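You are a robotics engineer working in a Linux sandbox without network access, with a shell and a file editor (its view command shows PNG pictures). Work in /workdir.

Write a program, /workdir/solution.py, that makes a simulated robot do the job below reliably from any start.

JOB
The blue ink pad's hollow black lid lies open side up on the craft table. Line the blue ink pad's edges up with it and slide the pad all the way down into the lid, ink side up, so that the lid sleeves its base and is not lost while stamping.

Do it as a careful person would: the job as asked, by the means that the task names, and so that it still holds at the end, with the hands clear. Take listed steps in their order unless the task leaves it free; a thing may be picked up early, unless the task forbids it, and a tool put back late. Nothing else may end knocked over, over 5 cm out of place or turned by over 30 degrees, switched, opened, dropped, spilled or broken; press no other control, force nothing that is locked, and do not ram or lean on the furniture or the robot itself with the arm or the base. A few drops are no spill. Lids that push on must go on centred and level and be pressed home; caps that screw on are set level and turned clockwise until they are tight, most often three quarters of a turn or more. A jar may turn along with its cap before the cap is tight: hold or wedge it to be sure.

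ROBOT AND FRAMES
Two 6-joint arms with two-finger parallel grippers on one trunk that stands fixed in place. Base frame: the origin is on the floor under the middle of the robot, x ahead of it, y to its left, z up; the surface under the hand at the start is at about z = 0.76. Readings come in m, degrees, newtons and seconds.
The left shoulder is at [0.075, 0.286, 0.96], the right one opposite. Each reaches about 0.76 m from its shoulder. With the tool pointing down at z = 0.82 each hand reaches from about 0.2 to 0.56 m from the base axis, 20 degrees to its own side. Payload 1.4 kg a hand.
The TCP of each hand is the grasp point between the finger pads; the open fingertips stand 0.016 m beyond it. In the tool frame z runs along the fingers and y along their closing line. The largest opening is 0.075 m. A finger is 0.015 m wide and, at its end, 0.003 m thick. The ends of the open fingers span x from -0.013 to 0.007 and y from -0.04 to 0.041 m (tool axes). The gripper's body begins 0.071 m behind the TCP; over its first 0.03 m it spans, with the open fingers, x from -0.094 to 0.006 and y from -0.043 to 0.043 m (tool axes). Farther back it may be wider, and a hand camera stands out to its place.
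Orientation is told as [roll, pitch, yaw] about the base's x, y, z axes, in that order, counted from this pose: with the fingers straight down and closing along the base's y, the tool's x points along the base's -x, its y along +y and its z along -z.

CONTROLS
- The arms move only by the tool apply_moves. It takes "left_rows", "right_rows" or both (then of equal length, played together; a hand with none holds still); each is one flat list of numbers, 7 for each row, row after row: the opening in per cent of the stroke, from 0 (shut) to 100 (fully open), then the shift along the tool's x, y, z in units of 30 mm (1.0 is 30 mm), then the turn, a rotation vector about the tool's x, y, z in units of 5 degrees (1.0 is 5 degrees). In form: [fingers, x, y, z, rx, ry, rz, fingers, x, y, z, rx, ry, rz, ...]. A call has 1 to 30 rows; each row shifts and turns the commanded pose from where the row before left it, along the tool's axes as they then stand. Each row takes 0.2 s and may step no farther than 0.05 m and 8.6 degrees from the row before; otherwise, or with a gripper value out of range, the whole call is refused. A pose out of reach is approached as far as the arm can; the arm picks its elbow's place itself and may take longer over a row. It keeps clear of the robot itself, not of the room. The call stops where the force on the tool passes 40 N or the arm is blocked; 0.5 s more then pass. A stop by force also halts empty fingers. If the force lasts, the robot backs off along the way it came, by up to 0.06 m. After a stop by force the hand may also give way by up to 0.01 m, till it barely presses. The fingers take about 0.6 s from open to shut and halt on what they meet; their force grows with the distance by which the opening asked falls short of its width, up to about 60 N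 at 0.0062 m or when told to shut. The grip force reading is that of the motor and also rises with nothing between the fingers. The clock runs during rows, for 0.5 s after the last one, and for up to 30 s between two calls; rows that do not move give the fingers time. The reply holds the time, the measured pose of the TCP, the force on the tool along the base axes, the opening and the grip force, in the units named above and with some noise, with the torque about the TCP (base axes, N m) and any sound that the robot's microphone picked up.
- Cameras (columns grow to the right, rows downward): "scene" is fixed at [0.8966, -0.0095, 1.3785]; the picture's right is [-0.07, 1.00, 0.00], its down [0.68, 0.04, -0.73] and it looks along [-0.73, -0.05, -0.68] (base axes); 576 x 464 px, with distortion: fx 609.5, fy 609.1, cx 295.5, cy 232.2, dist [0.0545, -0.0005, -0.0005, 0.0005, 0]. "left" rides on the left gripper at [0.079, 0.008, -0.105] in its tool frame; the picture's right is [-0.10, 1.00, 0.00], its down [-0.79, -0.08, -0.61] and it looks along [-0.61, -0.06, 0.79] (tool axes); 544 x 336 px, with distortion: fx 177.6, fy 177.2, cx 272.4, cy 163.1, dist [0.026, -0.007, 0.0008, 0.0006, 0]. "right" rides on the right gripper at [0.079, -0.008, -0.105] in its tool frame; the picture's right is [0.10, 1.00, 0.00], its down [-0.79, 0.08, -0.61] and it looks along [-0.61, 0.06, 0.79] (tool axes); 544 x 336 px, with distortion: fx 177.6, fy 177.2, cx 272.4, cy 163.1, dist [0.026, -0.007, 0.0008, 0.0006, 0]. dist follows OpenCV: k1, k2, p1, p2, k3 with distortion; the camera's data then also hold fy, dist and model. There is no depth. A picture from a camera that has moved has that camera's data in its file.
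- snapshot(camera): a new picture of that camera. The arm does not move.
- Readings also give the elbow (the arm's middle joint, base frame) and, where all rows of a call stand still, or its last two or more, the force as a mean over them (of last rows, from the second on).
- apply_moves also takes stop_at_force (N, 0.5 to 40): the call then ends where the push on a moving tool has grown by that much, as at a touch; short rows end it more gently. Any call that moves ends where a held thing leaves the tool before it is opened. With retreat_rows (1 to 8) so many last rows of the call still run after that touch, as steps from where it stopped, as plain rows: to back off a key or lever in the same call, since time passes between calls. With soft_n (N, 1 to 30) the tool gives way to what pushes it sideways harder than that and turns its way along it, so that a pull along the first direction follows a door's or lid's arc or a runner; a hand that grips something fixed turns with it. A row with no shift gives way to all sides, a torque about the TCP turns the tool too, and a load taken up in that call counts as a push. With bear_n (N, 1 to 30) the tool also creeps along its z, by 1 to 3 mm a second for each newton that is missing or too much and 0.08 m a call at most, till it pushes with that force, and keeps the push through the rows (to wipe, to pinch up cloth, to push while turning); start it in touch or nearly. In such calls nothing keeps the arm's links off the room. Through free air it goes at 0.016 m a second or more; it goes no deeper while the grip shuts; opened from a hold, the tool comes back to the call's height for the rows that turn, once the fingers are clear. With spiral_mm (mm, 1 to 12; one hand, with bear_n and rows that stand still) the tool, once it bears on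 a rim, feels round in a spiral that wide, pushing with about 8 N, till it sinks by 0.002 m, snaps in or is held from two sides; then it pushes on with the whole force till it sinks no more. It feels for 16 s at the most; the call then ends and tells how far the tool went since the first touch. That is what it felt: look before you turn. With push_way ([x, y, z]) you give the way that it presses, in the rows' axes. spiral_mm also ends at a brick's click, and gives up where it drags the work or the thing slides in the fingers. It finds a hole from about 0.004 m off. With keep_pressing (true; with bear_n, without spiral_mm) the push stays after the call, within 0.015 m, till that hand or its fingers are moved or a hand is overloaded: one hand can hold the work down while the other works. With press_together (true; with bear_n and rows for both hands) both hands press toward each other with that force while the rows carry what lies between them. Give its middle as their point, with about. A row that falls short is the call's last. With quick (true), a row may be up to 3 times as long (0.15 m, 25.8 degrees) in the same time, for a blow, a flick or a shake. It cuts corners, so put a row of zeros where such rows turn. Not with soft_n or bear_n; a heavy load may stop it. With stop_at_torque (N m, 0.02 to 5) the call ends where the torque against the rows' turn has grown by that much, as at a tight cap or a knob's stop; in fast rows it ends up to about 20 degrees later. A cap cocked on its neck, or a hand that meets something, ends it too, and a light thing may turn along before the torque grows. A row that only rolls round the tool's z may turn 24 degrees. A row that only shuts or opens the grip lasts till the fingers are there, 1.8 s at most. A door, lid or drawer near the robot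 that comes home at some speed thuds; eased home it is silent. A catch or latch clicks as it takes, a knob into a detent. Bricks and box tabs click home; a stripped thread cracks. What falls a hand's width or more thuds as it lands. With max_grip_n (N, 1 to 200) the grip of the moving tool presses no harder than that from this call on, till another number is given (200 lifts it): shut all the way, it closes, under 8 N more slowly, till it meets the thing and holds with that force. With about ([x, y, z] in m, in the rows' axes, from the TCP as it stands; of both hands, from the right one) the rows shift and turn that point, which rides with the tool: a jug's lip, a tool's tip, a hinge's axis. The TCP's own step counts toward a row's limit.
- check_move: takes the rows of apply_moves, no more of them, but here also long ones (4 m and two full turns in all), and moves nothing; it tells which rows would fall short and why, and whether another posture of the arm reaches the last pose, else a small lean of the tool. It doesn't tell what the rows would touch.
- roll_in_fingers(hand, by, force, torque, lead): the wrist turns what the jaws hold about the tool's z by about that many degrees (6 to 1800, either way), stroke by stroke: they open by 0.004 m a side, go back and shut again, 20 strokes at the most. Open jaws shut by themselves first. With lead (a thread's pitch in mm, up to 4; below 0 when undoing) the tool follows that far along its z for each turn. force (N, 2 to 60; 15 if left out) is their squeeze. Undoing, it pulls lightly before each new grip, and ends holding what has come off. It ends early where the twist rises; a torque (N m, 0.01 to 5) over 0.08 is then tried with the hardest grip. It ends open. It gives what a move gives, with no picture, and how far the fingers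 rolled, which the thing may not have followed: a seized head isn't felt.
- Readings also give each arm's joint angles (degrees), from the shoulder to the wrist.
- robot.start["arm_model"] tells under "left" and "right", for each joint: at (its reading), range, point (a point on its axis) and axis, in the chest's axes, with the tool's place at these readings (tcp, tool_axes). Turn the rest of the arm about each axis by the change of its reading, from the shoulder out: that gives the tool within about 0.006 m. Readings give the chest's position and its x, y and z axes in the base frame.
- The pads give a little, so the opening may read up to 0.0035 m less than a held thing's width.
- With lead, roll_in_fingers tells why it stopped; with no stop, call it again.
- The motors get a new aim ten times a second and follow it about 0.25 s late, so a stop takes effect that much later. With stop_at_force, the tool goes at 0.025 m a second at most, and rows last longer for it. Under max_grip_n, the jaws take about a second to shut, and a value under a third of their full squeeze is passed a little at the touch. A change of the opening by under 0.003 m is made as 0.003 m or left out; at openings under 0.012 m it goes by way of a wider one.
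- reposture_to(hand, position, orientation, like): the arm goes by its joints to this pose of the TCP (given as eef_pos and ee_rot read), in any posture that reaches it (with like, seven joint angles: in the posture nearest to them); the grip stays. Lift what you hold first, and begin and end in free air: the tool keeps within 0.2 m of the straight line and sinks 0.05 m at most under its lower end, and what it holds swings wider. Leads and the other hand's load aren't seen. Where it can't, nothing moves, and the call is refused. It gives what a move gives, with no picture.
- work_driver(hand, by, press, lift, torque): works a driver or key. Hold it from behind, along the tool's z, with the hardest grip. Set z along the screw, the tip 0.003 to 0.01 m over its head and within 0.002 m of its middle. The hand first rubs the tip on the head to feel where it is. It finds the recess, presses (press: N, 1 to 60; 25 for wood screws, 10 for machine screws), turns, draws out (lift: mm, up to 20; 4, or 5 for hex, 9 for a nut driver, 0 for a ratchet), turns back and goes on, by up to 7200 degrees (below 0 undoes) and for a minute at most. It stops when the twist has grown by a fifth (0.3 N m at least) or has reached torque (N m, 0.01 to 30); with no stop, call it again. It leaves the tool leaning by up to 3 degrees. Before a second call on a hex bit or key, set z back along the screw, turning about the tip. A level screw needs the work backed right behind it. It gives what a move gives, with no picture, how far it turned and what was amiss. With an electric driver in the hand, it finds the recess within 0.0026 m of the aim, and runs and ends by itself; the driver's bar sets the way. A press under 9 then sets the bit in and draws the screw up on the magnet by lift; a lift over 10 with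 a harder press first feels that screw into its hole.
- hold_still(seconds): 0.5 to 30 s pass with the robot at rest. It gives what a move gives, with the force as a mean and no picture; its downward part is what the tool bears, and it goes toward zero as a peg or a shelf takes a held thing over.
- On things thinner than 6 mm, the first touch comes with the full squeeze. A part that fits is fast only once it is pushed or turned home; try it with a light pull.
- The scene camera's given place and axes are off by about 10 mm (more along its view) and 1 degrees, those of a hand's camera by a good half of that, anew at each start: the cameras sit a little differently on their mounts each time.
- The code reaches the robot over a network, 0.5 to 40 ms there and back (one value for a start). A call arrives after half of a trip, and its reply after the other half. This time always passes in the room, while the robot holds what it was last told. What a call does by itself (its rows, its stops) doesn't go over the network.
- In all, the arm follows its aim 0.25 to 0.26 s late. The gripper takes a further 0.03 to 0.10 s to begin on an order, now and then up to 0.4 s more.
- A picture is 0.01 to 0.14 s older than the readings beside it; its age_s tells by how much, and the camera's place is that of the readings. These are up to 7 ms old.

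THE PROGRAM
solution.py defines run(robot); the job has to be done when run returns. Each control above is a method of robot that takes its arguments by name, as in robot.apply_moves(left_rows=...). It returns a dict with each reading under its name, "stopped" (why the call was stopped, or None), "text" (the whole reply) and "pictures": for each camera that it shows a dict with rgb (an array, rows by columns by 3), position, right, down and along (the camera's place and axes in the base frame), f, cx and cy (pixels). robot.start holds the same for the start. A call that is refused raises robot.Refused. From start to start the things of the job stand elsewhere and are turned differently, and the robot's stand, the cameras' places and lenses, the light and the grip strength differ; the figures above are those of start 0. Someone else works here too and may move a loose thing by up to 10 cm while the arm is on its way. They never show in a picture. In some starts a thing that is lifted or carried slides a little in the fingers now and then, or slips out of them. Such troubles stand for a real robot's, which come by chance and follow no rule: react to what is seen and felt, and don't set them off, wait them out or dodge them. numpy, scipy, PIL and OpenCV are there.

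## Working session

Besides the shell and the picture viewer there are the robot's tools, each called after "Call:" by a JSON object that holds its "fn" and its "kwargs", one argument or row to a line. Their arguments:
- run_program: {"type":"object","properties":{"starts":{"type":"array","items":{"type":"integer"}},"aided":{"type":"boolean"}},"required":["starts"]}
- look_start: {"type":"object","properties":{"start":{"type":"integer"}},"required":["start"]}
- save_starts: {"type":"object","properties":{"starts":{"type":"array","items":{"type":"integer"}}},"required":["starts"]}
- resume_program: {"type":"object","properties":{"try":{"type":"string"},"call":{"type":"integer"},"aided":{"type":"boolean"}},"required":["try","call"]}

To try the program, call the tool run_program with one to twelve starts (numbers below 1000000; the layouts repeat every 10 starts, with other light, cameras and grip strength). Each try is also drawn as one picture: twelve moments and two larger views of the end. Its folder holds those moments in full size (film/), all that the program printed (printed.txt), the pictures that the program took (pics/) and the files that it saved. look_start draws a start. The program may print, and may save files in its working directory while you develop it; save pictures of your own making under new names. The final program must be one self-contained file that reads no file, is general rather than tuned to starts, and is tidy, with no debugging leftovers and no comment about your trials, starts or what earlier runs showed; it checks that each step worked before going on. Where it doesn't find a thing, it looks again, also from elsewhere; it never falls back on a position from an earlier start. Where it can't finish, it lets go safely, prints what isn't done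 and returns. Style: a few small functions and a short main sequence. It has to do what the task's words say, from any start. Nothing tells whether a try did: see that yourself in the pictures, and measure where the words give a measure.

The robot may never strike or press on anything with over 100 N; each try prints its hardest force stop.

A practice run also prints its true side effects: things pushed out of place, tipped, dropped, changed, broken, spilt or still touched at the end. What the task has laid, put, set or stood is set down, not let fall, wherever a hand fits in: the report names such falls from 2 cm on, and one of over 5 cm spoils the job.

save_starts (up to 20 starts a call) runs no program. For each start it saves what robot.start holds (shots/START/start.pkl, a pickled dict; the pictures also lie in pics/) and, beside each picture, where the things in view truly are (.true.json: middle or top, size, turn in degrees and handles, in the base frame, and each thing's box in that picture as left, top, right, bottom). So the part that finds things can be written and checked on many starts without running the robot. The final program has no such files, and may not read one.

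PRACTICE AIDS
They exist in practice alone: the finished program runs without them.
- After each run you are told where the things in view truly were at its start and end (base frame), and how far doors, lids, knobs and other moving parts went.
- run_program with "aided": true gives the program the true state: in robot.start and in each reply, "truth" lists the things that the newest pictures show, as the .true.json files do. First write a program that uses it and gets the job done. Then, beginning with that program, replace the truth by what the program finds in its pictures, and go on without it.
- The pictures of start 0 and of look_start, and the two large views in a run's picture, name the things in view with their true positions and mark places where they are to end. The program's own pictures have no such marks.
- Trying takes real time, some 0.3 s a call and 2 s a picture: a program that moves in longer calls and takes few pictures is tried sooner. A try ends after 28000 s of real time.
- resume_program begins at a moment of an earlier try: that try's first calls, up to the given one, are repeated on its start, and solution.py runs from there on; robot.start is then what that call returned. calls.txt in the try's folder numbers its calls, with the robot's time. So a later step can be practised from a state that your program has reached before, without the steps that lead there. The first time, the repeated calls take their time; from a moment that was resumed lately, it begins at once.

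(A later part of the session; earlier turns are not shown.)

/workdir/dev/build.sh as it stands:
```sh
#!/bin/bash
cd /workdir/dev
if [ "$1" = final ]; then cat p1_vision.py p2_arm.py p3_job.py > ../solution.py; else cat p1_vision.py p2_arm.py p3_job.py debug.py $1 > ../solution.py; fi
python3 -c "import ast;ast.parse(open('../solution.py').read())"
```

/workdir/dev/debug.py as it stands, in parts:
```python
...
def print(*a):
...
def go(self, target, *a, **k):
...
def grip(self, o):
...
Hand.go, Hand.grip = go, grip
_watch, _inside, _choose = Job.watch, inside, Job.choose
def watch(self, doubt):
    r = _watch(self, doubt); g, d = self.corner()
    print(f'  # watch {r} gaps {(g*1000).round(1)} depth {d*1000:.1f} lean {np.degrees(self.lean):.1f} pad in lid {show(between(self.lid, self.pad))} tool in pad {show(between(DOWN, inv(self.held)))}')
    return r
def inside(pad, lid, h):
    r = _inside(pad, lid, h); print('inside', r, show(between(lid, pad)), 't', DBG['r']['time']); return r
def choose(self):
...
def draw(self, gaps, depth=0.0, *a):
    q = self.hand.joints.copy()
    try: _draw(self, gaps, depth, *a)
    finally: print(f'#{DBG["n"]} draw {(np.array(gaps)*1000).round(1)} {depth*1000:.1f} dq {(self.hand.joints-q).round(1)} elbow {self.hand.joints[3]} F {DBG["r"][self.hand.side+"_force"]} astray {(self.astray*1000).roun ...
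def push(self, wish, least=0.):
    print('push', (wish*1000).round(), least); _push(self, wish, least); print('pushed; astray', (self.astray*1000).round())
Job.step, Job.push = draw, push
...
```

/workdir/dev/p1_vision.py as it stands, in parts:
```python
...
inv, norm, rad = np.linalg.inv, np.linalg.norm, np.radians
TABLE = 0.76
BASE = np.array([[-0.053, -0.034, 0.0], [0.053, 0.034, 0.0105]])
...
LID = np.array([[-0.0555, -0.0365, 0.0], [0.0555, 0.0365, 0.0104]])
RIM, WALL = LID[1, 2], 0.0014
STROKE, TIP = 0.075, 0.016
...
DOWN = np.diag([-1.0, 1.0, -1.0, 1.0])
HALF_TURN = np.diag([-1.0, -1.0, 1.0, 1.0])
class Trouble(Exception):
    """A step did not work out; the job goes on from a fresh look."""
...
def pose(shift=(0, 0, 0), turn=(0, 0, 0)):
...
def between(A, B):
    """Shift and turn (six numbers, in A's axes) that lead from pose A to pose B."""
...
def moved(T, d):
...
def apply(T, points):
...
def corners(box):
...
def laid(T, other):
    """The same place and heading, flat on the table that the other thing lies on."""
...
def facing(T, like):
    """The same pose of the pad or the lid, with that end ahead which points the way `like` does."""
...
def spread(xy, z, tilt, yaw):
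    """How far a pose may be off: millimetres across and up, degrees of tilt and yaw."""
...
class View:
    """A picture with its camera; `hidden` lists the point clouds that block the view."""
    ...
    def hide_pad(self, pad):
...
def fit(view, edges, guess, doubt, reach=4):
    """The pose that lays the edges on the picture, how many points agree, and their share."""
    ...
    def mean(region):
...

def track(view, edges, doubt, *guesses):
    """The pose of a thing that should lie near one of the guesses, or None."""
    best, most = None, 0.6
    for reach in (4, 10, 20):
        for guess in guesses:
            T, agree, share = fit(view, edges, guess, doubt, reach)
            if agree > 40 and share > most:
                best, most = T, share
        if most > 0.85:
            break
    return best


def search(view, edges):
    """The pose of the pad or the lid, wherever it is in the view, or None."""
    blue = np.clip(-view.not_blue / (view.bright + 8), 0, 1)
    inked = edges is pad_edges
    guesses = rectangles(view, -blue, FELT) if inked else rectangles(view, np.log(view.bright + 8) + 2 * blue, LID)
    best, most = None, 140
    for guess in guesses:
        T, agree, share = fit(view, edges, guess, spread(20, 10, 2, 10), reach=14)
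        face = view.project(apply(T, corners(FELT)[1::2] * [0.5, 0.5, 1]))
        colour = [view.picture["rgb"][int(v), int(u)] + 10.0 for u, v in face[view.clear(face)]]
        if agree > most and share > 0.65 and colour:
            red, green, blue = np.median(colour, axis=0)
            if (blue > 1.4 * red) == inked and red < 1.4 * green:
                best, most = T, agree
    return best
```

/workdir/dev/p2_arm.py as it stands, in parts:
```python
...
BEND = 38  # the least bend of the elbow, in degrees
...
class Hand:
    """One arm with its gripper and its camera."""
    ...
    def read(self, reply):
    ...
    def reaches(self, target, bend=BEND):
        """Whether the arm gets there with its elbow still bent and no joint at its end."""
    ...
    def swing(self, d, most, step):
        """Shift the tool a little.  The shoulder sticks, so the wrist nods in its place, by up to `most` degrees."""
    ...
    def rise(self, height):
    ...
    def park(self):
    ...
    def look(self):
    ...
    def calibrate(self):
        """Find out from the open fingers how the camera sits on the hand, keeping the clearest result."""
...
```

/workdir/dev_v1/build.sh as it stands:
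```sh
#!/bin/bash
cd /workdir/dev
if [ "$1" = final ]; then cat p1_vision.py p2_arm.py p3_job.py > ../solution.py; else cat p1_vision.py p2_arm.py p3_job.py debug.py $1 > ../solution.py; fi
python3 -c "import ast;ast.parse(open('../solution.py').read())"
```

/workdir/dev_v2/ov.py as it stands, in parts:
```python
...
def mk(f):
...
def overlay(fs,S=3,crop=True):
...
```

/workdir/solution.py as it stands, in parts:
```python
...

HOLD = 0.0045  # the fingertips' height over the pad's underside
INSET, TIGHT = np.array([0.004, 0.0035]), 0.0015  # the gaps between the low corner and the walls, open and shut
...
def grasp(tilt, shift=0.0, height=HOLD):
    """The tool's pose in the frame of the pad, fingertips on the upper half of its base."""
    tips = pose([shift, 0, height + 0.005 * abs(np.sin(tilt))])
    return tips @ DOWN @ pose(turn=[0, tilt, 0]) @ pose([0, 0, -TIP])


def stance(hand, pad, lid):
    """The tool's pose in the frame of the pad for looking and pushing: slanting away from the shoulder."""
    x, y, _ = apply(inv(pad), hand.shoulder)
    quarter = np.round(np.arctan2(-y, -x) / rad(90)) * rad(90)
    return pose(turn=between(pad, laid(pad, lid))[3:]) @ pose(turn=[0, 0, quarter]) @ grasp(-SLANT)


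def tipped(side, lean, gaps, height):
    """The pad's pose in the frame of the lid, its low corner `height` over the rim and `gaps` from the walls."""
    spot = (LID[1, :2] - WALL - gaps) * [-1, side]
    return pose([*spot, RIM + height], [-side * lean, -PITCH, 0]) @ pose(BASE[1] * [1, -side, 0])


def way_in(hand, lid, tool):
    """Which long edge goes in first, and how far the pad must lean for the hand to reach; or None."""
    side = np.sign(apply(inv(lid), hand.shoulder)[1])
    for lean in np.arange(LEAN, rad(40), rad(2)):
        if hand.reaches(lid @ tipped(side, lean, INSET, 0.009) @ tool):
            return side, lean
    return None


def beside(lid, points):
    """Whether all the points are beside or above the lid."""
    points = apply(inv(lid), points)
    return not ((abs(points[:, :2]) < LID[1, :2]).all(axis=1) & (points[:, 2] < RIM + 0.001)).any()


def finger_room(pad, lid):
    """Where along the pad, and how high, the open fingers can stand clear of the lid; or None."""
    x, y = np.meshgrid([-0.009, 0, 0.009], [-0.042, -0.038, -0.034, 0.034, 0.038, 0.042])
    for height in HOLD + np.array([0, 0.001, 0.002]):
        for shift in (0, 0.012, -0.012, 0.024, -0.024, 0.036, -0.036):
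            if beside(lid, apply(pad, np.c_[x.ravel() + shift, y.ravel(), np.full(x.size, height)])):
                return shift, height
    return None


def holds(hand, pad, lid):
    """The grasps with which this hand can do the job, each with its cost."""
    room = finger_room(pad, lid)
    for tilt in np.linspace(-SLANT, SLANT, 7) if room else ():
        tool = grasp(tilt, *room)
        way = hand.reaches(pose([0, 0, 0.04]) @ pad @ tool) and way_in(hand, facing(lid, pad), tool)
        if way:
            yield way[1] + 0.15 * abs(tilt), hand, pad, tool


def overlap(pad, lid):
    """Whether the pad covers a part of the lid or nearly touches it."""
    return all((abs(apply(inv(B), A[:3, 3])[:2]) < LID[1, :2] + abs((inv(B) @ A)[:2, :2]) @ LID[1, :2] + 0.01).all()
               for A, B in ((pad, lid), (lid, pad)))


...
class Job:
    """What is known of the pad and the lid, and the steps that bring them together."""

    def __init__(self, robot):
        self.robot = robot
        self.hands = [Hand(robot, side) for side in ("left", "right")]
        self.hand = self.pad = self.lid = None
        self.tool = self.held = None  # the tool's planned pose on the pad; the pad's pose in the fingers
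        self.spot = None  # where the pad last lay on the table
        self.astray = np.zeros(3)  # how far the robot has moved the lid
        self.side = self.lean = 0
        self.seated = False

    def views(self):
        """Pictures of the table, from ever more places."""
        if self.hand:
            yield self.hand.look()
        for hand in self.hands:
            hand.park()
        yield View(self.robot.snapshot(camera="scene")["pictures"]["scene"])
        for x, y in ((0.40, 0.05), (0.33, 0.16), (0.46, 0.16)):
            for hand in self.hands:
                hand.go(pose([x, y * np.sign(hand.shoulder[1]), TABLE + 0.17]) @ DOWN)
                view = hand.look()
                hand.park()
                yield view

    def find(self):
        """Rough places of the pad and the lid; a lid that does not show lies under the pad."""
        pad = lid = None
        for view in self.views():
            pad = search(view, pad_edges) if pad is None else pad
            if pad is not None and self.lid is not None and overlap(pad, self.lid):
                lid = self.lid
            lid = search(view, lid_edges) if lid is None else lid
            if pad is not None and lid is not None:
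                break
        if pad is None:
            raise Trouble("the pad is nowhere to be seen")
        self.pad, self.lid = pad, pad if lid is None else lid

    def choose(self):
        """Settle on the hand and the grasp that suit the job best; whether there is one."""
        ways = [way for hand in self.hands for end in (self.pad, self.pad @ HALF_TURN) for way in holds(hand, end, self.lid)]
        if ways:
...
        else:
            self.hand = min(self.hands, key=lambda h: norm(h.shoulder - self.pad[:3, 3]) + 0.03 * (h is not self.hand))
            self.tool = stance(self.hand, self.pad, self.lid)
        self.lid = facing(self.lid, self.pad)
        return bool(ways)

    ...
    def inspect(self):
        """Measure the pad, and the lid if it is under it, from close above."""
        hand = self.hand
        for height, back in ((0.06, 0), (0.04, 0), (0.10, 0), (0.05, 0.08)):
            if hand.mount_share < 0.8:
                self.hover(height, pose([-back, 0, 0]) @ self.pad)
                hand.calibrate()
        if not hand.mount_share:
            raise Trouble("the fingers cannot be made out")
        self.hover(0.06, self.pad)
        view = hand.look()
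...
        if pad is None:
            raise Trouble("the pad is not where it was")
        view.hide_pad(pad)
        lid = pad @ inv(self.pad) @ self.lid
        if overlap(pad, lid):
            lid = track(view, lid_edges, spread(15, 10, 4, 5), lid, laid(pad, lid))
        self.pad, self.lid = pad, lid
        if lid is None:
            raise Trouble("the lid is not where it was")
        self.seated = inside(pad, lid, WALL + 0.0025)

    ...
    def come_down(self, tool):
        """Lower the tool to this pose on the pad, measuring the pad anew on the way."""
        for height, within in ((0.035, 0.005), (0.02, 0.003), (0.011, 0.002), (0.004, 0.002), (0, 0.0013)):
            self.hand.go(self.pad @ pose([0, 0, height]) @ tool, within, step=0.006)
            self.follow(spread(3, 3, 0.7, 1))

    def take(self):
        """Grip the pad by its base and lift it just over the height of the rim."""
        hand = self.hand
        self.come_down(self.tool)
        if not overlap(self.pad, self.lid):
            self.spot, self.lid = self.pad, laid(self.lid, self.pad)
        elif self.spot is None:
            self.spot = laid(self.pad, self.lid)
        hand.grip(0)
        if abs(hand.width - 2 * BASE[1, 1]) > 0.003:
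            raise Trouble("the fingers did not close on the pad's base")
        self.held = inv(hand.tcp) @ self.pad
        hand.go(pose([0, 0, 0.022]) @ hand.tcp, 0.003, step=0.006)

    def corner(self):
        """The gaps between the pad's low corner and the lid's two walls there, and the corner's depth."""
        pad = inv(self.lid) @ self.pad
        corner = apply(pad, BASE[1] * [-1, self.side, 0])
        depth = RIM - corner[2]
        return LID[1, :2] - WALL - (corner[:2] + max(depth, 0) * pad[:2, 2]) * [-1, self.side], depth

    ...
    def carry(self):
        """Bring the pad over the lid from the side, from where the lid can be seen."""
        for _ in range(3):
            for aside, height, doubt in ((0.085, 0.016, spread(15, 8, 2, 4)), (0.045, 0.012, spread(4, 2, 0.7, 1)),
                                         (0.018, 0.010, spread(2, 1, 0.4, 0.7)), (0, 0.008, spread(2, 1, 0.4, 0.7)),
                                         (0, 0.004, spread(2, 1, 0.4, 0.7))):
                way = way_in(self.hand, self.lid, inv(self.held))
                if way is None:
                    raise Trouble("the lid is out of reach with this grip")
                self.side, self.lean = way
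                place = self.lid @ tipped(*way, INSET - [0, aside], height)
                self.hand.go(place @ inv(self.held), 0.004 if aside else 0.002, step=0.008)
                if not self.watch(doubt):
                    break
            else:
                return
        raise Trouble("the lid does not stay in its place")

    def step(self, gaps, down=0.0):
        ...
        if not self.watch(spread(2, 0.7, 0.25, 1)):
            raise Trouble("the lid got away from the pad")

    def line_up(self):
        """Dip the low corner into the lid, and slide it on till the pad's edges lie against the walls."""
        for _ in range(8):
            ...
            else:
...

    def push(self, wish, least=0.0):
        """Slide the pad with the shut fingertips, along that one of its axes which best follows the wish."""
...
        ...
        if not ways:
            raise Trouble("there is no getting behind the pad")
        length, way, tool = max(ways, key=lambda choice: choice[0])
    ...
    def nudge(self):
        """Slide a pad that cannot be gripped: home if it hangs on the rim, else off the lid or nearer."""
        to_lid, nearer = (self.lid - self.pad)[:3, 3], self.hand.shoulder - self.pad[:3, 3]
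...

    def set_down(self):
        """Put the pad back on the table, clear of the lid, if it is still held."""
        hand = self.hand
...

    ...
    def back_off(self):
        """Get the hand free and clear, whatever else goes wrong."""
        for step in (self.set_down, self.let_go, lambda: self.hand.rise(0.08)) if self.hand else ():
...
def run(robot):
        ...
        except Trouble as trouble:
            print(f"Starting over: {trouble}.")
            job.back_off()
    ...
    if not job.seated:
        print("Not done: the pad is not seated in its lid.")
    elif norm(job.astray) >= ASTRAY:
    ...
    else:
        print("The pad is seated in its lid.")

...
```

```bash
cd /workdir; python3 dev/lg.py 014_start20 56 58 -f -d | cut -c1-170; python3 dev/lg.py 014_start29 70 76 -f -g | cut -c1-170; python3 dev/ov.py 014_start29 74,76 3; cp v.png m0.png; python3 - <<'E'
import sys,pickle
sys.argv=['x']
exec(open('/workdir/dev/ov.py').read().split("if __name__")[0])
F=pickle.load(open('/workdir/runs/014_start20/fits.pkl','rb'))
a=overlay([f for f in F if f['n']==56]);b=overlay([f for f in F if f['n']==58 and f['reach']==4])
cv2.imwrite('/workdir/v.png',np.vstack([np.hstack([a,b]),cv2.imread('/workdir/m0.png')]))
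E
```

```text
56  fit pad_edges r4 n 165 share 0.77 moved [-0.1 -0.2 -0.5] [-0. 0. -0.]
56  fit pad_edges r10 n 165 share 0.77 moved [-0.1 -0.2 -0.5] [-0. 0. -0.]
56  fit pad_edges r20 n 165 share 0.77 moved [-0.1 -0.2 -0.5] [-0. 0. -0.]
56  fit lid_edges r4 n 90 share 1.00 moved [-0.1 0.2 -0.3] [ 0. -0. -0.1]
56 True gaps [5.1 2.3] depth 4.7 lean 6.5 P [4. -1.3 13. ] [-6.5 -3.7 -0. ] H [-6. 0.1 -22.7] [-0.4 20.3 -0.1] TRUE d(3,-1) low 5 t7 dy0 lid[530 -21]
#56 draw [4. 3.2] 7.5 dq [ 0.1 0.3 0. 1.1 -1.3 -0.1 0. ] elbow 45.0 F [-9.6, 5.0, 1.2] astray [0. 0. 0.]
58  fit pad_edges r4 n 163 share 0.76 moved [0. 0. 0.] [ 0. -0.1 -0. ]
58  fit pad_edges r10 n 163 share 0.76 moved [0. 0. 0.] [ 0. -0.1 -0. ]
58  fit pad_edges r20 n 163 share 0.76 moved [0. 0. 0.] [ 0. -0.1 -0. ]
58  fit lid_edges r4 n 0 share 0.00 moved [0. 0. 0.] [ 0. -0. -0.]
58  fit lid_edges r10 n 0 share 0.00 moved [0. 0. 0.] [-0. -0. -0.]
58  fit lid_edges r20 n 0 share 0.00 moved [0. 0. 0.] [ 0. -0. -0.]
58  fit lid_edges r14 n 39 share 0.19 moved [ 35.9 4.5 -16.9] [-2.6 -3. -1.7]
58  fit lid_edges r14 n 122 share 0.59 moved [ -1.6 -16.1 1.5] [-0.5 0.1 -4. ]
58  fit lid_edges r14 n 82 share 0.33 moved [ 5.8 16.6 11.3] [ 0.7 2.2 -2.2]
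58  fit lid_edges r14 n 111 share 0.43 moved [-6.3 12.3 13.3] [ 1.4 -0.6 10.9]
#58 draw [-0.5 -0.5] 0.0 dq [ 0.6 0.5 0. -0.7 0.6 0. 0.6] elbow 44.3 F [2.5, -0.3, -0.5] astray [0. 0. 0.]
58 Starting over: the lid is not to be seen. 
#70 t 68.8 go left [0.6278 0.1325 0.84 ] x1 err [-0.1 -0.5 -3.2] [ 0.2 0.1 -0.1] F [-4.0, 0.9, -0.4] w 0.0751 elbow 32.5
71  fit pad_edges r14 n 214 share 1.00 moved [-7.8 3.9 5.9] [-1.6 0.2 5.6]
71 choose False left [635.4 139.3 765.9] [-1.6 -0.7 73.1] [633.3 138.9 764.3] [-1.7 -1.3 73.3] [  0.1   8.2 -20.8] [ 23.6 -24.1  87.8] 
#73 t 75.4 go left [0.6271 0.1418 0.8465] x2 err [ 3.8 -1. 3.7] [ 0.2 1.2 -0.2] F [-2.4, -0.1, -2.5] w 0.0751 elbow 46.9
74  fit pad_edges r4 n 189 share 0.88 moved [4.5 3. 4.9] [ 0.3 -0.4 0.4]
74  fit lid_edges r4 n 130 share 0.97 moved [ 1.9 -5.4 -3.9] [-0.1 0.5 -0.1]
74  fit lid_edges r4 n 130 share 0.97 moved [ 1. -3.5 -3.9] [-0.1 0.6 0.1]
74 inside False [-1.   3.4  5.4] [ 0.5 -0.2 -0.1] t 75.4 TRUE d(1,-1) low 1 t0 dy0 lid[634 145]
74 choose False left [633.8 144.6 770.7] [-1.1 -0.9 73.5] [637.5 144.5 765.4] [-1.6 -1.  73.6] [ -0.1   8.2 -20.8] [ 24.1 -23.8  87.6] 
74 push [ 4. -0. -5.] 0.0 
#75 t 76.3 go left [0.6255 0.1471 0.8513] x1 err [-3.7 0.3 -3.7] [ 0.1 -0.6 0. ] F [7.4, -1.4, -0.8] w 0.0751 elbow 49.6
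76  fit pad_edges r4 n 214 share 1.00 moved [ 1.6 -5.4 -3.7] [-1.7 0.2 -0.4]
76  fit lid_edges r4 n 128 share 0.95 moved [-0.2 1.7 0.2] [ 0.3 0.3 -0.1]
76  fit lid_edges r4 n 182 share 1.00 moved [-0.6 1.3 4.1] [ 1.2 -0.1 0.2]
76 inside True [ 0.6 -1.2  1.4] [-0.7 -0.1 -0.2] t 76.3 TRUE d(1,-1) low 1 t0 dy0 lid[634 145]
76 grip 0 0.0 0.1 
```

View /workdir/v.png

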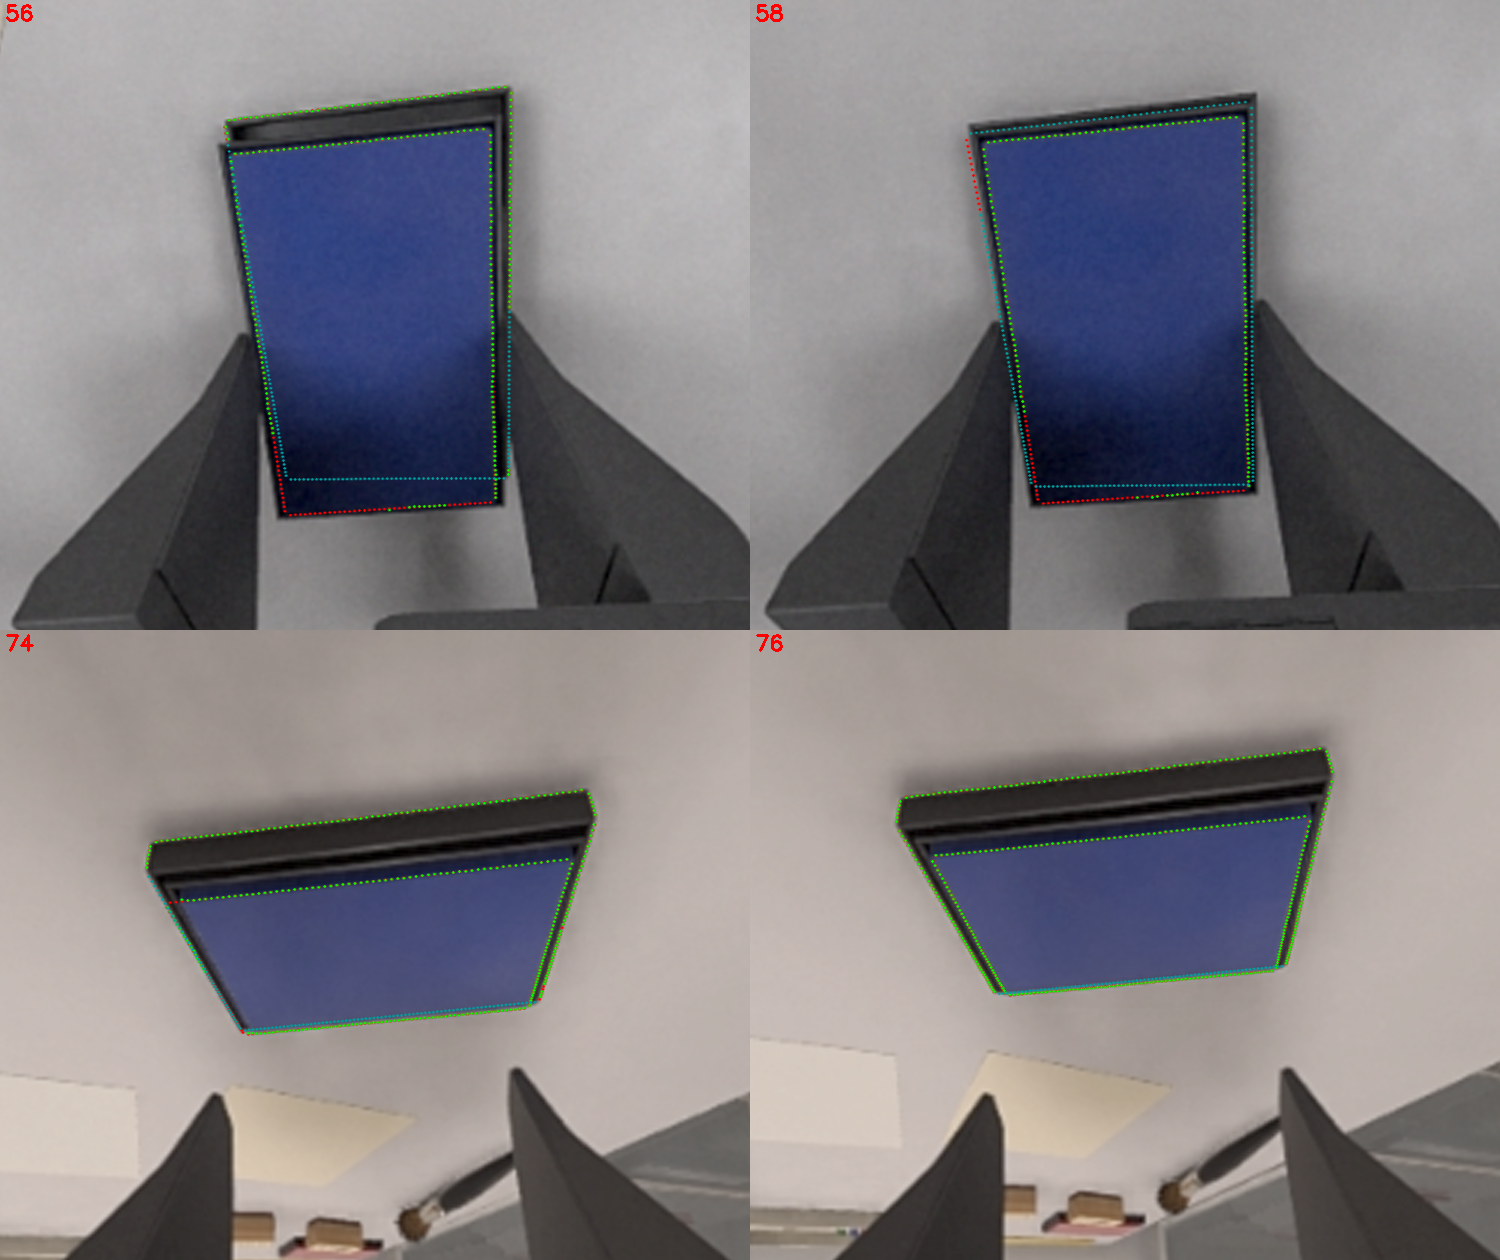

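```bash
cd /workdir; cat > dev/t8.py <<'E'
import sys,pickle,glob,time
exec(open('/workdir/dev/ov.py').read().split("if __name__")[0])
rng=np.random.default_rng(0)
def wb(v):
    light=(255*(v.picture['rgb']/255.)**1.6).astype(np.float32)
    pale=v.bright>np.percentile(v.bright,70)
    k=np.median(light[pale,2]/v.bright[pale]);v.not_blue=v.bright*k-light[...,2];return k
for d in sorted(glob.glob('/workdir/runs/01[34]_*')):
    F=[f for f in pickle.load(open(d+'/fits.pkl','rb')) if f['edges']=='pad_edges' and f['reach']==4 and f['share']>.7]
    R=[]
    for f in F[::3]:
        v=mk(f);doubt=f['doubt'];res=[]
        gs=[moved(f['T'],rng.normal(size=6)*np.minimum(doubt,spread(3,3,1,1))) for _ in range(3)]
        for mode in 0,1:
            if mode:k=wb(v)
            T,a,s=fit(v,pad_edges,f['T'],doubt,4)
            bad=sum(norm(between(T,fit(v,pad_edges,g,doubt,4)[0])[:3])>.002 for g in gs)
            res+=[s,bad/3,norm(between(T,f['T'])[:3])*1000]
        R.append(res+[k])
    print(d[-11:],len(R),np.mean(R,0).round(2))
E
python3 dev/t8.py
```

```text
013_start20 5 [0.94 0.07 0.01 0.94 0.   0.13 1.03]
013_start26 8 [0.92 0.21 0.01 0.83 0.17 0.23 0.93]
013_start29 6 [0.86 0.5  0.01 0.88 0.17 0.39 0.88]
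014_start20 10 [0.84 0.1  0.01 0.84 0.1  0.02 1.  ]
014_start21 6 [0.95 0.   0.   0.94 0.06 0.21 0.93]
014_start22 6 [0.92 0.11 0.01 0.87 0.11 0.14 0.96]
014_start23 7 [0.94 0.1  0.01 0.94 0.1  0.08 0.98]
014_start26 5 [0.91 0.07 0.   0.83 0.07 0.22 0.94]
014_start29 10 [0.89 0.23 0.65 0.9  0.13 2.06 0.88]
```

```bash
cd /workdir; python3 - <<'E'
p='/workdir/dev/p1_vision.py';s=open(p).read()
a=s.index('def track');b=s.index('def search')
s=s[:a]+'''def track(view, edges, doubt, *guesses):
    """The pose of a thing that should lie near one of the guesses, or None."""
    fits = [fit(view, edges, guess, doubt, reach) for guess in guesses for reach in (4, 10, 20)]
    T, agree, _ = max(fits, key=lambda result: result[1] * (result[2] > 0.6) * result[2])
    return T if agree > 40 and _ > 0.6 else None


'''.replace("T, agree, _","T, agree, share").replace("and _ >","and share >").replace(" * (result[2] > 0.6)","")+s[b:]
open(p,'w').write(s)
E
cat > dev/t8.py <<'E'
import sys,pickle,glob,time
exec(open('/workdir/dev/ov.py').read().split("if __name__")[0])
rng=np.random.default_rng(0)
def wb(v):
    light=(255*(v.picture['rgb']/255.)**1.6).astype(np.float32)
    pale=v.bright>np.percentile(v.bright,70)
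    k=np.median(light[pale,2]/v.bright[pale]);return v.bright*k-light[...,2]
for d in sorted(glob.glob('/workdir/runs/01[34]_*')):
    F=[f for f in pickle.load(open(d+'/fits.pkl','rb')) if f['edges']=='pad_edges' and f['reach']==4 and f['share']>.7]
    R=[];t0=time.time()
    for f in F[::3]:
        v=mk(f);doubt=f['doubt'];res=[];nb=v.not_blue
        gs=[moved(f['T'],rng.normal(size=6)*np.minimum(doubt,spread(5,4,1,1))) for _ in range(3)]
        ref=track(v,pad_edges,doubt,f['T'],*gs)
        for im in nb,wb(v),np.minimum(nb,2):
            v.not_blue=im
            T,a,s=fit(v,pad_edges,ref,doubt,4)
            Ts=[track(v,pad_edges,doubt,g) for g in gs]
            bad=sum(t is None or norm(between(T,t)[:3])>.002 for t in Ts)
            res+=[s,bad/3,norm(between(T,ref)[:3])*1000]
        R.append(res)
    print(d[-11:],len(R),np.mean(R,0).round(2),round((time.time()-t0)/len(R)/40,3))
E
python3 dev/t8.py
```

```text
013_start20 5 [0.94 0.   0.01 0.94 0.   0.13 0.95 0.   0.03] 0.024
013_start26 8 [0.92 0.   0.01 0.84 0.   0.23 0.91 0.   0.14] 0.024
013_start29 6 [0.87 0.   0.02 0.89 0.   0.39 0.91 0.   0.33] 0.025
014_start20 10 [0.84 0.   0.02 0.84 0.   0.03 0.84 0.   0.02] 0.024
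014_start21 6 [0.95 0.   0.   0.94 0.   0.21 0.95 0.   0.13] 0.023
014_start22 6 [0.92 0.   0.01 0.87 0.   0.14 0.92 0.   0.07] 0.024
014_start23 7 [0.94 0.   0.01 0.94 0.   0.08 0.94 0.   0.02] 0.023
014_start26 5 [0.91 0.   0.01 0.83 0.   0.22 0.91 0.   0.15] 0.023
014_start29 10 [0.89 0.   0.03 0.89 0.   1.47 0.91 0.   0.85] 0.023
```

```bash
cd /workdir; cat > dev/p3_job.py <<'E'


# ---------------------------------------------------------------- planning

HOLD = 0.0045  # the fingertips' height over the pad's underside
LEAN, PITCH = rad([6.5, 3.5])  # the tilt that brings one corner of the pad in first
DIP = 0.005  # that corner's depth under the rim
INSET, TIGHT = np.array([0.004, 0.0035]), 0.001  # its gaps from the walls, open and shut
DRAG = 0.008  # how far the pad may draw the lid along


def grasp(tilt, shift=0.0, height=HOLD):
    """The tool's pose in the frame of the pad, fingertips on the upper half of its base."""
    tips = pose([shift, 0, height + 0.005 * abs(np.sin(tilt))])
    return tips @ DOWN @ pose(turn=[0, tilt, 0]) @ pose([0, 0, -TIP])


def stance(hand, pad, lid):
    """The tool's pose in the frame of the pad for looking and pushing: slanting away from the shoulder."""
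    out = -apply(inv(pad), hand.shoulder) * [1, 1, 0]
    quarter = np.round(np.arctan2(out[1], out[0]) / rad(90)) * rad(90)
    for slant in rad([20, 30, 40, 45]):
        tool = pose(turn=between(pad, laid(pad, lid))[3:]) @ pose(turn=[0, 0, quarter]) @ grasp(-slant)
        if hand.reaches(pad @ pose(0.06 * out / norm(out)) @ tool):
            break
    return tool


def tipped(side, lean, gaps, height):
    """The pad's pose in the frame of the lid, its low corner `height` over the rim and `gaps` from the walls."""
    spot = (LID[1, :2] - WALL - gaps) * [-1, side]
    return pose([*spot, RIM + height], [-side * lean, -PITCH, 0]) @ pose(BASE[1] * [1, -side, 0])


def way_in(hand, lid, tool):
    """Which long edge goes in first, and how far the pad must lean for the hand to reach; or None."""
    side = np.sign(apply(inv(lid), hand.shoulder)[1])
    for lean in np.arange(LEAN, rad(40), rad(2)):
        if hand.reaches(lid @ tipped(side, lean, INSET, 0.009) @ tool):
            return side, lean
    return None


def beside(lid, points):
    """Whether all the points are beside or above the lid."""
    points = apply(inv(lid), points)
    return not ((abs(points[:, :2]) < LID[1, :2]).all(axis=1) & (points[:, 2] < RIM + 0.001)).any()


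def finger_room(pad, lid):
    """Where along the pad, and how high, the open fingers can stand clear of the lid; or None."""
    x, y = np.meshgrid([-0.009, 0, 0.009], [-0.042, -0.038, -0.034, 0.034, 0.038, 0.042])
    for height in HOLD + np.array([0, 0.001, 0.002]):
        for shift in (0, 0.012, -0.012, 0.024, -0.024, 0.036, -0.036):
            if beside(lid, apply(pad, np.c_[x.ravel() + shift, y.ravel(), np.full(x.size, height)])):
                return shift, height
    return None


def holds(hand, pad, lid):
    """The grasps with which this hand can do the job, each with its cost."""
    room = finger_room(pad, lid)
    for tilt in rad(np.arange(-30, 31, 10)) if room else ():
        tool = grasp(tilt, *room)
        way = hand.reaches(pose([0, 0, 0.04]) @ pad @ tool) and way_in(hand, facing(lid, pad), tool)
        if way:
            yield way[1] + 0.15 * abs(tilt), hand, pad, tool


def overlap(pad, lid):
    """Whether the pad covers a part of the lid or nearly touches it."""
    return all((abs(apply(inv(B), A[:3, 3])[:2]) < LID[1, :2] + abs((inv(B) @ A)[:2, :2]) @ LID[1, :2] + 0.01).all()
               for A, B in ((pad, lid), (lid, pad)))


def seated(pad, lid):
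    """Whether the pad lies level on the lid's floor, between its walls."""
    under = apply(inv(lid) @ pad, corners(BASE)[::2])
    return (abs(under[:, :2]) < LID[1, :2] + 0.001).all() and under[:, 2].max() < RIM / 2


# ---------------------------------------------------------------- the job

class Job:
    """What is known of the pad and the lid, and the steps that bring them together."""

    def __init__(self, robot):
        self.robot = robot
        self.hands = [Hand(robot, side) for side in ("left", "right")]
        self.hand = self.pad = self.lid = None
        self.tool = self.held = None  # the tool's planned pose on the pad; the pad's pose in the fingers
        self.spot = None  # where the pad last lay on the table
        self.side = 0  # which of its long edges is the low one

    def views(self):
        """Pictures of the table, from ever more places."""
        if self.hand:
            yield self.hand.look()
        for hand in self.hands:
            hand.park()
        yield View(self.robot.snapshot(camera="scene")["pictures"]["scene"])
        for x, y in ((0.40, 0.05), (0.33, 0.16), (0.46, 0.16)):
            for hand in self.hands:
                hand.go(pose([x, y * np.sign(hand.shoulder[1]), TABLE + 0.17]) @ DOWN)
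                view = hand.look()
                hand.park()
                yield view

    def find(self):
        """Rough places of the pad and the lid; a lid that does not show lies under the pad."""
        pad = lid = None
        for view in self.views():
            pad = search(view, pad_edges) if pad is None else pad
            if pad is not None and self.lid is not None and overlap(pad, self.lid):
                lid = self.lid
            lid = search(view, lid_edges) if lid is None else lid
            if pad is not None and lid is not None:
                break
        if pad is None:
            raise Trouble("the pad is nowhere to be seen")
        self.pad, self.lid = pad, pad if lid is None else lid

    def choose(self):
        """Settle on the hand and the grasp that suit the job best; whether there is one."""
        ways = [way for hand in self.hands for end in (self.pad, self.pad @ HALF_TURN) for way in holds(hand, end, self.lid)]
        if ways:
            _, self.hand, self.pad, self.tool = min(ways, key=lambda way: way[0] + rad(1) * (way[1] is not self.hand))
        else:
            self.hand = min(self.hands, key=lambda h: norm(h.shoulder - self.pad[:3, 3]) + 0.03 * (h is not self.hand))
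            self.tool = stance(self.hand, self.pad, self.lid)
        self.lid = facing(self.lid, self.pad)
        return bool(ways)

    def hover(self, height, place):
        for hand in self.hands:
            if hand is not self.hand or norm(between(hand.tcp, place @ self.tool)[3:]) > rad(120):
                hand.park()
        self.hand.go(pose([0, 0, height]) @ place @ self.tool)

    def inspect(self):
        """Measure the pad, and the lid if it is under it, from close above; whether the pad is seated."""
        hand = self.hand
        for height, back in ((0.06, 0), (0.04, 0), (0.10, 0), (0.05, 0.08)):
            if hand.mount_share < 0.8:
                self.hover(height, pose([-back, 0, 0]) @ self.pad)
                hand.calibrate()
        if not hand.mount_share:
            raise Trouble("the fingers cannot be made out")
        self.hover(0.06, self.pad)
        view = hand.look()
        pad = track(view, pad_edges, spread(20, 15, 5, 5), self.pad)
        if pad is None:
            raise Trouble("the pad is not where it was")
        view.hide_pad(pad)
        lid = pad @ inv(self.pad) @ self.lid
        if overlap(pad, lid):
            lid = track(view, lid_edges, spread(15, 10, 4, 5), lid, laid(pad, lid), pad @ pose([0, 0, -WALL]))
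        self.pad, self.lid = pad, lid
        if lid is None:
            raise Trouble("the lid is not where it was")
        return seated(pad, lid)

    def follow(self, doubt):
        pad = track(self.hand.look(), pad_edges, doubt, self.pad)
        if pad is None:
            raise Trouble("the pad is not where it was")
        self.pad = pad

    def come_down(self, tool):
        """Lower the tool to this pose on the pad, measuring the pad anew on the way."""
        for height, within in ((0.035, 0.005), (0.02, 0.003), (0.011, 0.002), (0.004, 0.002), (0, 0.0013)):
            self.hand.go(self.pad @ pose([0, 0, height]) @ tool, within, step=0.006)
            self.follow(spread(3, 3, 0.7, 1))

    def take(self):
        """Grip the pad by its base and lift it just over the height of the rim."""
        hand = self.hand
        self.come_down(self.tool)
        if not overlap(self.pad, self.lid):
            self.spot, self.lid = self.pad, laid(self.lid, self.pad)
        elif self.spot is None:
            self.spot = laid(self.pad, self.lid)
        hand.grip(0)
        if abs(hand.width - 2 * BASE[1, 1]) > 0.003:
            raise Trouble("the fingers did not close on the pad's base")
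        self.held = inv(hand.tcp) @ self.pad
        hand.go(pose([0, 0, 0.022]) @ hand.tcp, 0.003, step=0.006)

    def corner(self):
        """The gaps between the pad's low corner and the lid's two walls there, and the corner's depth."""
        pad = inv(self.lid) @ self.pad
        corner = apply(pad, BASE[1] * [-1, self.side, 0])
        depth = RIM - corner[2]
        return LID[1, :2] - WALL - (corner[:2] + max(depth, 0) * pad[:2, 2]) * [-1, self.side], depth

    def watch(self, doubt):
        """Measure the pad in the hand and the lid anew; whether the lid is still about where it was."""
        view, tcp = self.hand.look(), self.hand.tcp
        pad = track(view, pad_edges, np.r_[0.003, 0.0007, 0.0015, rad([0.3, 2, 0.4])], tcp @ self.held)
        if pad is None or self.hand.width < 2 * BASE[1, 1] - 0.004:
            raise Trouble("the pad slipped out of the fingers")
        self.pad, self.held = pad, inv(tcp) @ pad
        view.hide_pad(pad)
        gaps, depth = self.corner()
        drawn = [self.lid @ pose([*np.minimum(gaps, 0) * [1, -self.side], 0])] if depth > 0 else []
        near = track(view, lid_edges, doubt, self.lid, *drawn)
        lid = search(view, lid_edges) if near is None else near
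        if lid is None:
            raise Trouble("the lid is not to be seen")
        self.lid = facing(lid, self.lid)
        return near is not None

    def carry(self):
        """Bring the pad over the lid from the side, from where the lid can be seen."""
        for _ in range(3):
            for aside, height, doubt in ((0.085, 0.016, spread(15, 8, 2, 4)), (0.045, 0.012, spread(4, 2, 0.7, 1)),
                                         (0.018, 0.010, spread(2, 1, 0.4, 0.7)), (0, 0.008, spread(2, 1, 0.4, 0.7)),
                                         (0, 0.004, spread(2, 1, 0.4, 0.7))):
                way = way_in(self.hand, self.lid, inv(self.held))
                if way is None:
                    raise Trouble("the lid is out of reach with this grip")
                self.side = way[0]
                place = self.lid @ tipped(*way, INSET - [0, aside], height)
                self.hand.go(place @ inv(self.held), 0.004 if aside else 0.002, step=0.008)
                if not self.watch(doubt):
                    break
            else:
                return
        raise Trouble("the lid does not stay in its place")

    def step(self, gaps, down=0.0):
        """Move the low corner to these gaps from the walls, with the pad's edges parallel to the lid's."""
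        hand, lid = self.hand, self.lid
        corner = apply(inv(lid) @ self.pad, BASE[1] * [-1, self.side, 0])
        shift = np.r_[(self.corner()[0] - gaps) * [-1, self.side], -down]
        turn = between(laid(self.pad, lid), lid)[3:]
        move = lid @ pose(corner + shift, turn) @ pose(-corner) @ inv(lid)
        hand.swing(between(hand.tcp, move @ hand.tcp), 0 if down else 2, 0.003)
        if not self.watch(spread(2, 0.7, 0.25, 1)):
            raise Trouble("the lid got away from the pad")

    def line_up(self):
        """Dip the low corner into the lid, and slide it on till the pad's edges lie against the walls."""
        start = self.lid
        for _ in range(10):
            gaps, depth = self.corner()
            if depth < 0.002:
                self.step(np.where(gaps < TIGHT, INSET, np.minimum(gaps, INSET)), DIP - depth)
            elif (gaps < TIGHT).all() or norm(between(start, self.lid)[:2]) > DRAG:
                return
            else:
                self.step(np.where(gaps < TIGHT, gaps, -0.0005))
        if self.corner()[1] < 0.001:
            raise Trouble("the pad's corner does not go into the lid")

    def push(self, wish, least=0.0):
        """Slide the pad with the shut fingertips, along that one of its axes which best follows the wish."""
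        hand, flat = self.hand, laid(self.pad, self.lid)
        x, y = np.meshgrid([-0.009, 0, 0.009], [-0.009, 0, 0.009])
        ways = []
        for way in np.array([[1, 0, 0], [-1, 0, 0], [0, 1, 0], [0, -1, 0]]):
            behind = pose(-way * (LID[1] + 0.013))
            tips = apply(self.pad @ behind, np.c_[x.ravel(), y.ravel(), np.full(x.size, HOLD)])
            if beside(self.lid, tips) and hand.reaches(self.pad @ behind @ self.tool, BEND - 8):
                ways.append((wish @ flat[:3, :3] @ way, flat[:3, :3] @ way, behind @ self.tool))
        if not ways:
            raise Trouble("there is no getting behind the pad")
        length, way, tool = max(ways, key=lambda choice: choice[0])
        length = max(length, least)
        hand.grip(0)
        self.come_down(tool)
        start, back = self.pad, (self.pad @ tool - self.pad)[:3, 3] + 0.008 * way
        for _ in range(3 + int(length / 0.010)):
            step = min(0.012, length - way @ (self.pad - start)[:3, 3])
            if step > 0.001:
                self.pad = pose(step * way) @ self.pad
                hand.go(pose(self.pad[:3, 3] + back - hand.tcp[:3, 3]) @ hand.tcp, 0.003, step=0.006)
                self.follow(spread(6, 2, 1, 3))
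        hand.go(pose([0, 0, 0.02] - 0.01 * way) @ hand.tcp, step=0.006)

    def nudge(self):
        """Slide a pad that cannot be gripped: home if it hangs on the rim, else off the lid or nearer."""
        to_lid, nearer = (self.lid - self.pad)[:3, 3], self.hand.shoulder - self.pad[:3, 3]
        if norm(to_lid[:2]) < 0.015 and abs(between(self.lid, self.pad)[5]) < rad(8):
            downhill = (self.pad - self.lid)[:3, 2]
            self.push(to_lid + 0.03 * downhill, least=0.003)
        else:
            wish = -to_lid if overlap(self.pad, self.lid) else nearer
            self.push(0.04 * wish / norm(wish), least=0.04)

    def set_down(self):
        """Put the pad back on the table, clear of the lid, if it is still held."""
        hand = self.hand
        if self.held is not None and hand.width > 2 * BASE[1, 1] - 0.004:
            spot = facing(self.spot, self.pad)
            away = (spot - self.lid)[:3, 3] * [1, 1, 0] - [0.01, 0, 0]
            while overlap(spot, self.lid):
                spot = pose(0.005 * away / norm(away)) @ spot
            for place in (pose([0, 0, 0.02]) @ hand.tcp, *(spot @ pose([0, 0, z]) @ inv(self.held) for z in (0.024, 0.004))):
                hand.go(place, 0.004, step=0.008)

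    def let_go(self):
        self.held = None
        self.hand.grip(100)
        self.hand.rise(0.08)

    def back_off(self):
        """Get the hand free and clear, whatever else goes wrong."""
        for step in (self.set_down, self.let_go) if self.hand else ():
            with suppress(Trouble):
                step()

    def attempt(self):
        """Look, and do what is left to do; whether the pad was found seated."""
        self.find()
        self.choose()
        if self.inspect():
            return True
        grippable = self.choose()
        if self.inspect():
            return True
        if grippable:
            self.take()
            self.carry()
            self.line_up()
        else:
            self.nudge()
        self.let_go()
        return False


def run(robot):
    job, done = Job(robot), False
    for _ in range(20):
        try:
            done = job.attempt()
        except Trouble as trouble:
            print(f"Starting over: {trouble}.")
            job.back_off()
        if done:
            break
    for hand in job.hands:
        with suppress(Trouble):
            hand.park()
    print("The pad is seated in its lid." if done else "Not done: the pad is not seated in its lid.")
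E
python3 - <<'E'
p='/workdir/dev/debug.py';s=open(p).read()
s=s.replace("_watch, _inside, _choose = Job.watch, inside, Job.choose","_watch, _inside, _choose = Job.watch, seated, Job.choose")
s=s.replace('''def inside(pad, lid, h):
    r = _inside(pad, lid, h)''','''def seated(pad, lid):
    r = _inside(pad, lid)''')
s=s.replace(" lean {np.degrees(self.lean):.1f}"," lean 0").replace(" astray {(self.astray*1000).round()}","").replace("print('pushed; astray', (self.astray*1000).round())","print('pushed')")
open(p,'w').write(s)
E
cat > dev/bad.py <<'E'


# forced bad releases, to practise the recovery
_line_up = Job.line_up
BAD = dict(n=0)
def line_up(self):
    if BAD['n'] >= len(CASES): return _line_up(self)
    k = (BAD['n'] + int(self.robot.start['left_joint angles'][0] * 100)) % len(ALL)
    BAD['n'] += 1
    dx, dy, yaw = ALL[k]
    print('BAD release', ALL[k])
    side, lean = way_in(self.hand, self.lid, inv(self.held))
    place = self.lid @ pose(turn=[0, 0, rad(yaw)]) @ tipped(side, lean, np.array([dx, dy]) / 1000, 0.003)
    for _ in range(2):
        self.hand.go(place @ inv(self.held), 0.0015, step=0.006); self.watch(spread(2, 1, .4, .7))
ALL = [(1, 6, 0), (1, 11, 0), (6, 1, 0), (5, 5, 0), (1, 3, 4), (1, -4, 0), (8, 8, -8), (1, 20, 0)]
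CASES = [0]
Job.line_up = line_up
E
dev/build.sh bad.py; cd dev; python3 t7.py; cd ..; python3 - <<'E'
import pickle
for i in range(20):
    s=pickle.load(open(f'/workdir/shots/{i}/start.pkl','rb'));print(i,int(s['left_joint angles'][0]*100)%8,end='; ')
E
```

```text
(0.53, -0.021) None True right [0.71 0.71] [  0. -10.   0.] (np.float64(1.0), np.float64(6.0)) 0.1
(0.566, -0.057) None True right [0.71 0.71] [  0. -20.   0.] (np.float64(1.0), np.float64(6.0)) 0.1
(0.53, 0.12) None True left [0.71 0.71] [0. 0. 0.] (np.float64(1.0), np.float64(6.0)) 0.2
(0.53, 0.05) None True left [0.71 0.71] [0. 0. 0.] (np.float64(1.0), np.float64(6.0)) 0.2
(0.495, 0.085) None True left [0.71 0.71] [0. 0. 0.] (np.float64(1.0), np.float64(6.0)) 0.1
(0.636, 0.156) None True left [-0.71 -0.71] [0. 0. 0.] (np.float64(-1.0), np.float64(19.0)) 0.3
(0.617, -0.001) (0.41, -0.113) True right [0.71 0.71] [  0. -30.   0.] (np.float64(1.0), np.float64(15.0)) 0.3
(0.7, 0.12) (0.516, 0.064) True left [0.71 0.71] [  0. -10.   0.] (np.float64(1.0), np.float64(33.0)) 0.5
(0.636, 0.156) (0.6, 0.0) False right [0.71 0.71] [  0. -45.   0.] (np.float64(1.0), np.float64(39.0)) 0.2
(0.62, 0.05) (0.41, -0.042) True left [0.71 0.71] [0. 0. 0.] (np.float64(1.0), np.float64(21.0)) 0.7
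0 2; 1 2; 2 4; 3 0; 4 2; 5 4; 6 0; 7 4; 8 4; 9 2; 10 7; 11 6; 12 6; 13 6; 14 0; 15 0; 16 4; 17 6; 18 6; 19 6; 
```

```bash
cd /workdir; sed -i "s/int(self.robot.start\['left_joint angles'\]\[0\] \* 100)/int(round(sum(self.robot.start['left_joint angles'] + self.robot.start['right_joint angles']) * 10))/" dev/bad.py; grep -n "joint" dev/bad.py; dev/build.sh bad.py; python3 - <<'E'
import pickle
for i in range(20):
    s=pickle.load(open(f'/workdir/shots/{i}/start.pkl','rb'));print(i,int(round(sum(s['left_joint angles']+s['right_joint angles'])*10))%8,type(s['left_joint angles']).__name__,end='; ')
E
```

```text
8:    k = (BAD['n'] + int(round(sum(self.robot.start['left_joint angles'] + self.robot.start['right_joint angles']) * 10))) % len(ALL)
0 1 list; 1 7 list; 2 7 list; 3 1 list; 4 3 list; 5 1 list; 6 0 list; 7 4 list; 8 3 list; 9 2 list; 10 2 list; 11 0 list; 12 5 list; 13 3 list; 14 3 list; 15 0 list; 16 0 list; 17 5 list; 18 3 list; 19 2 list; 
```

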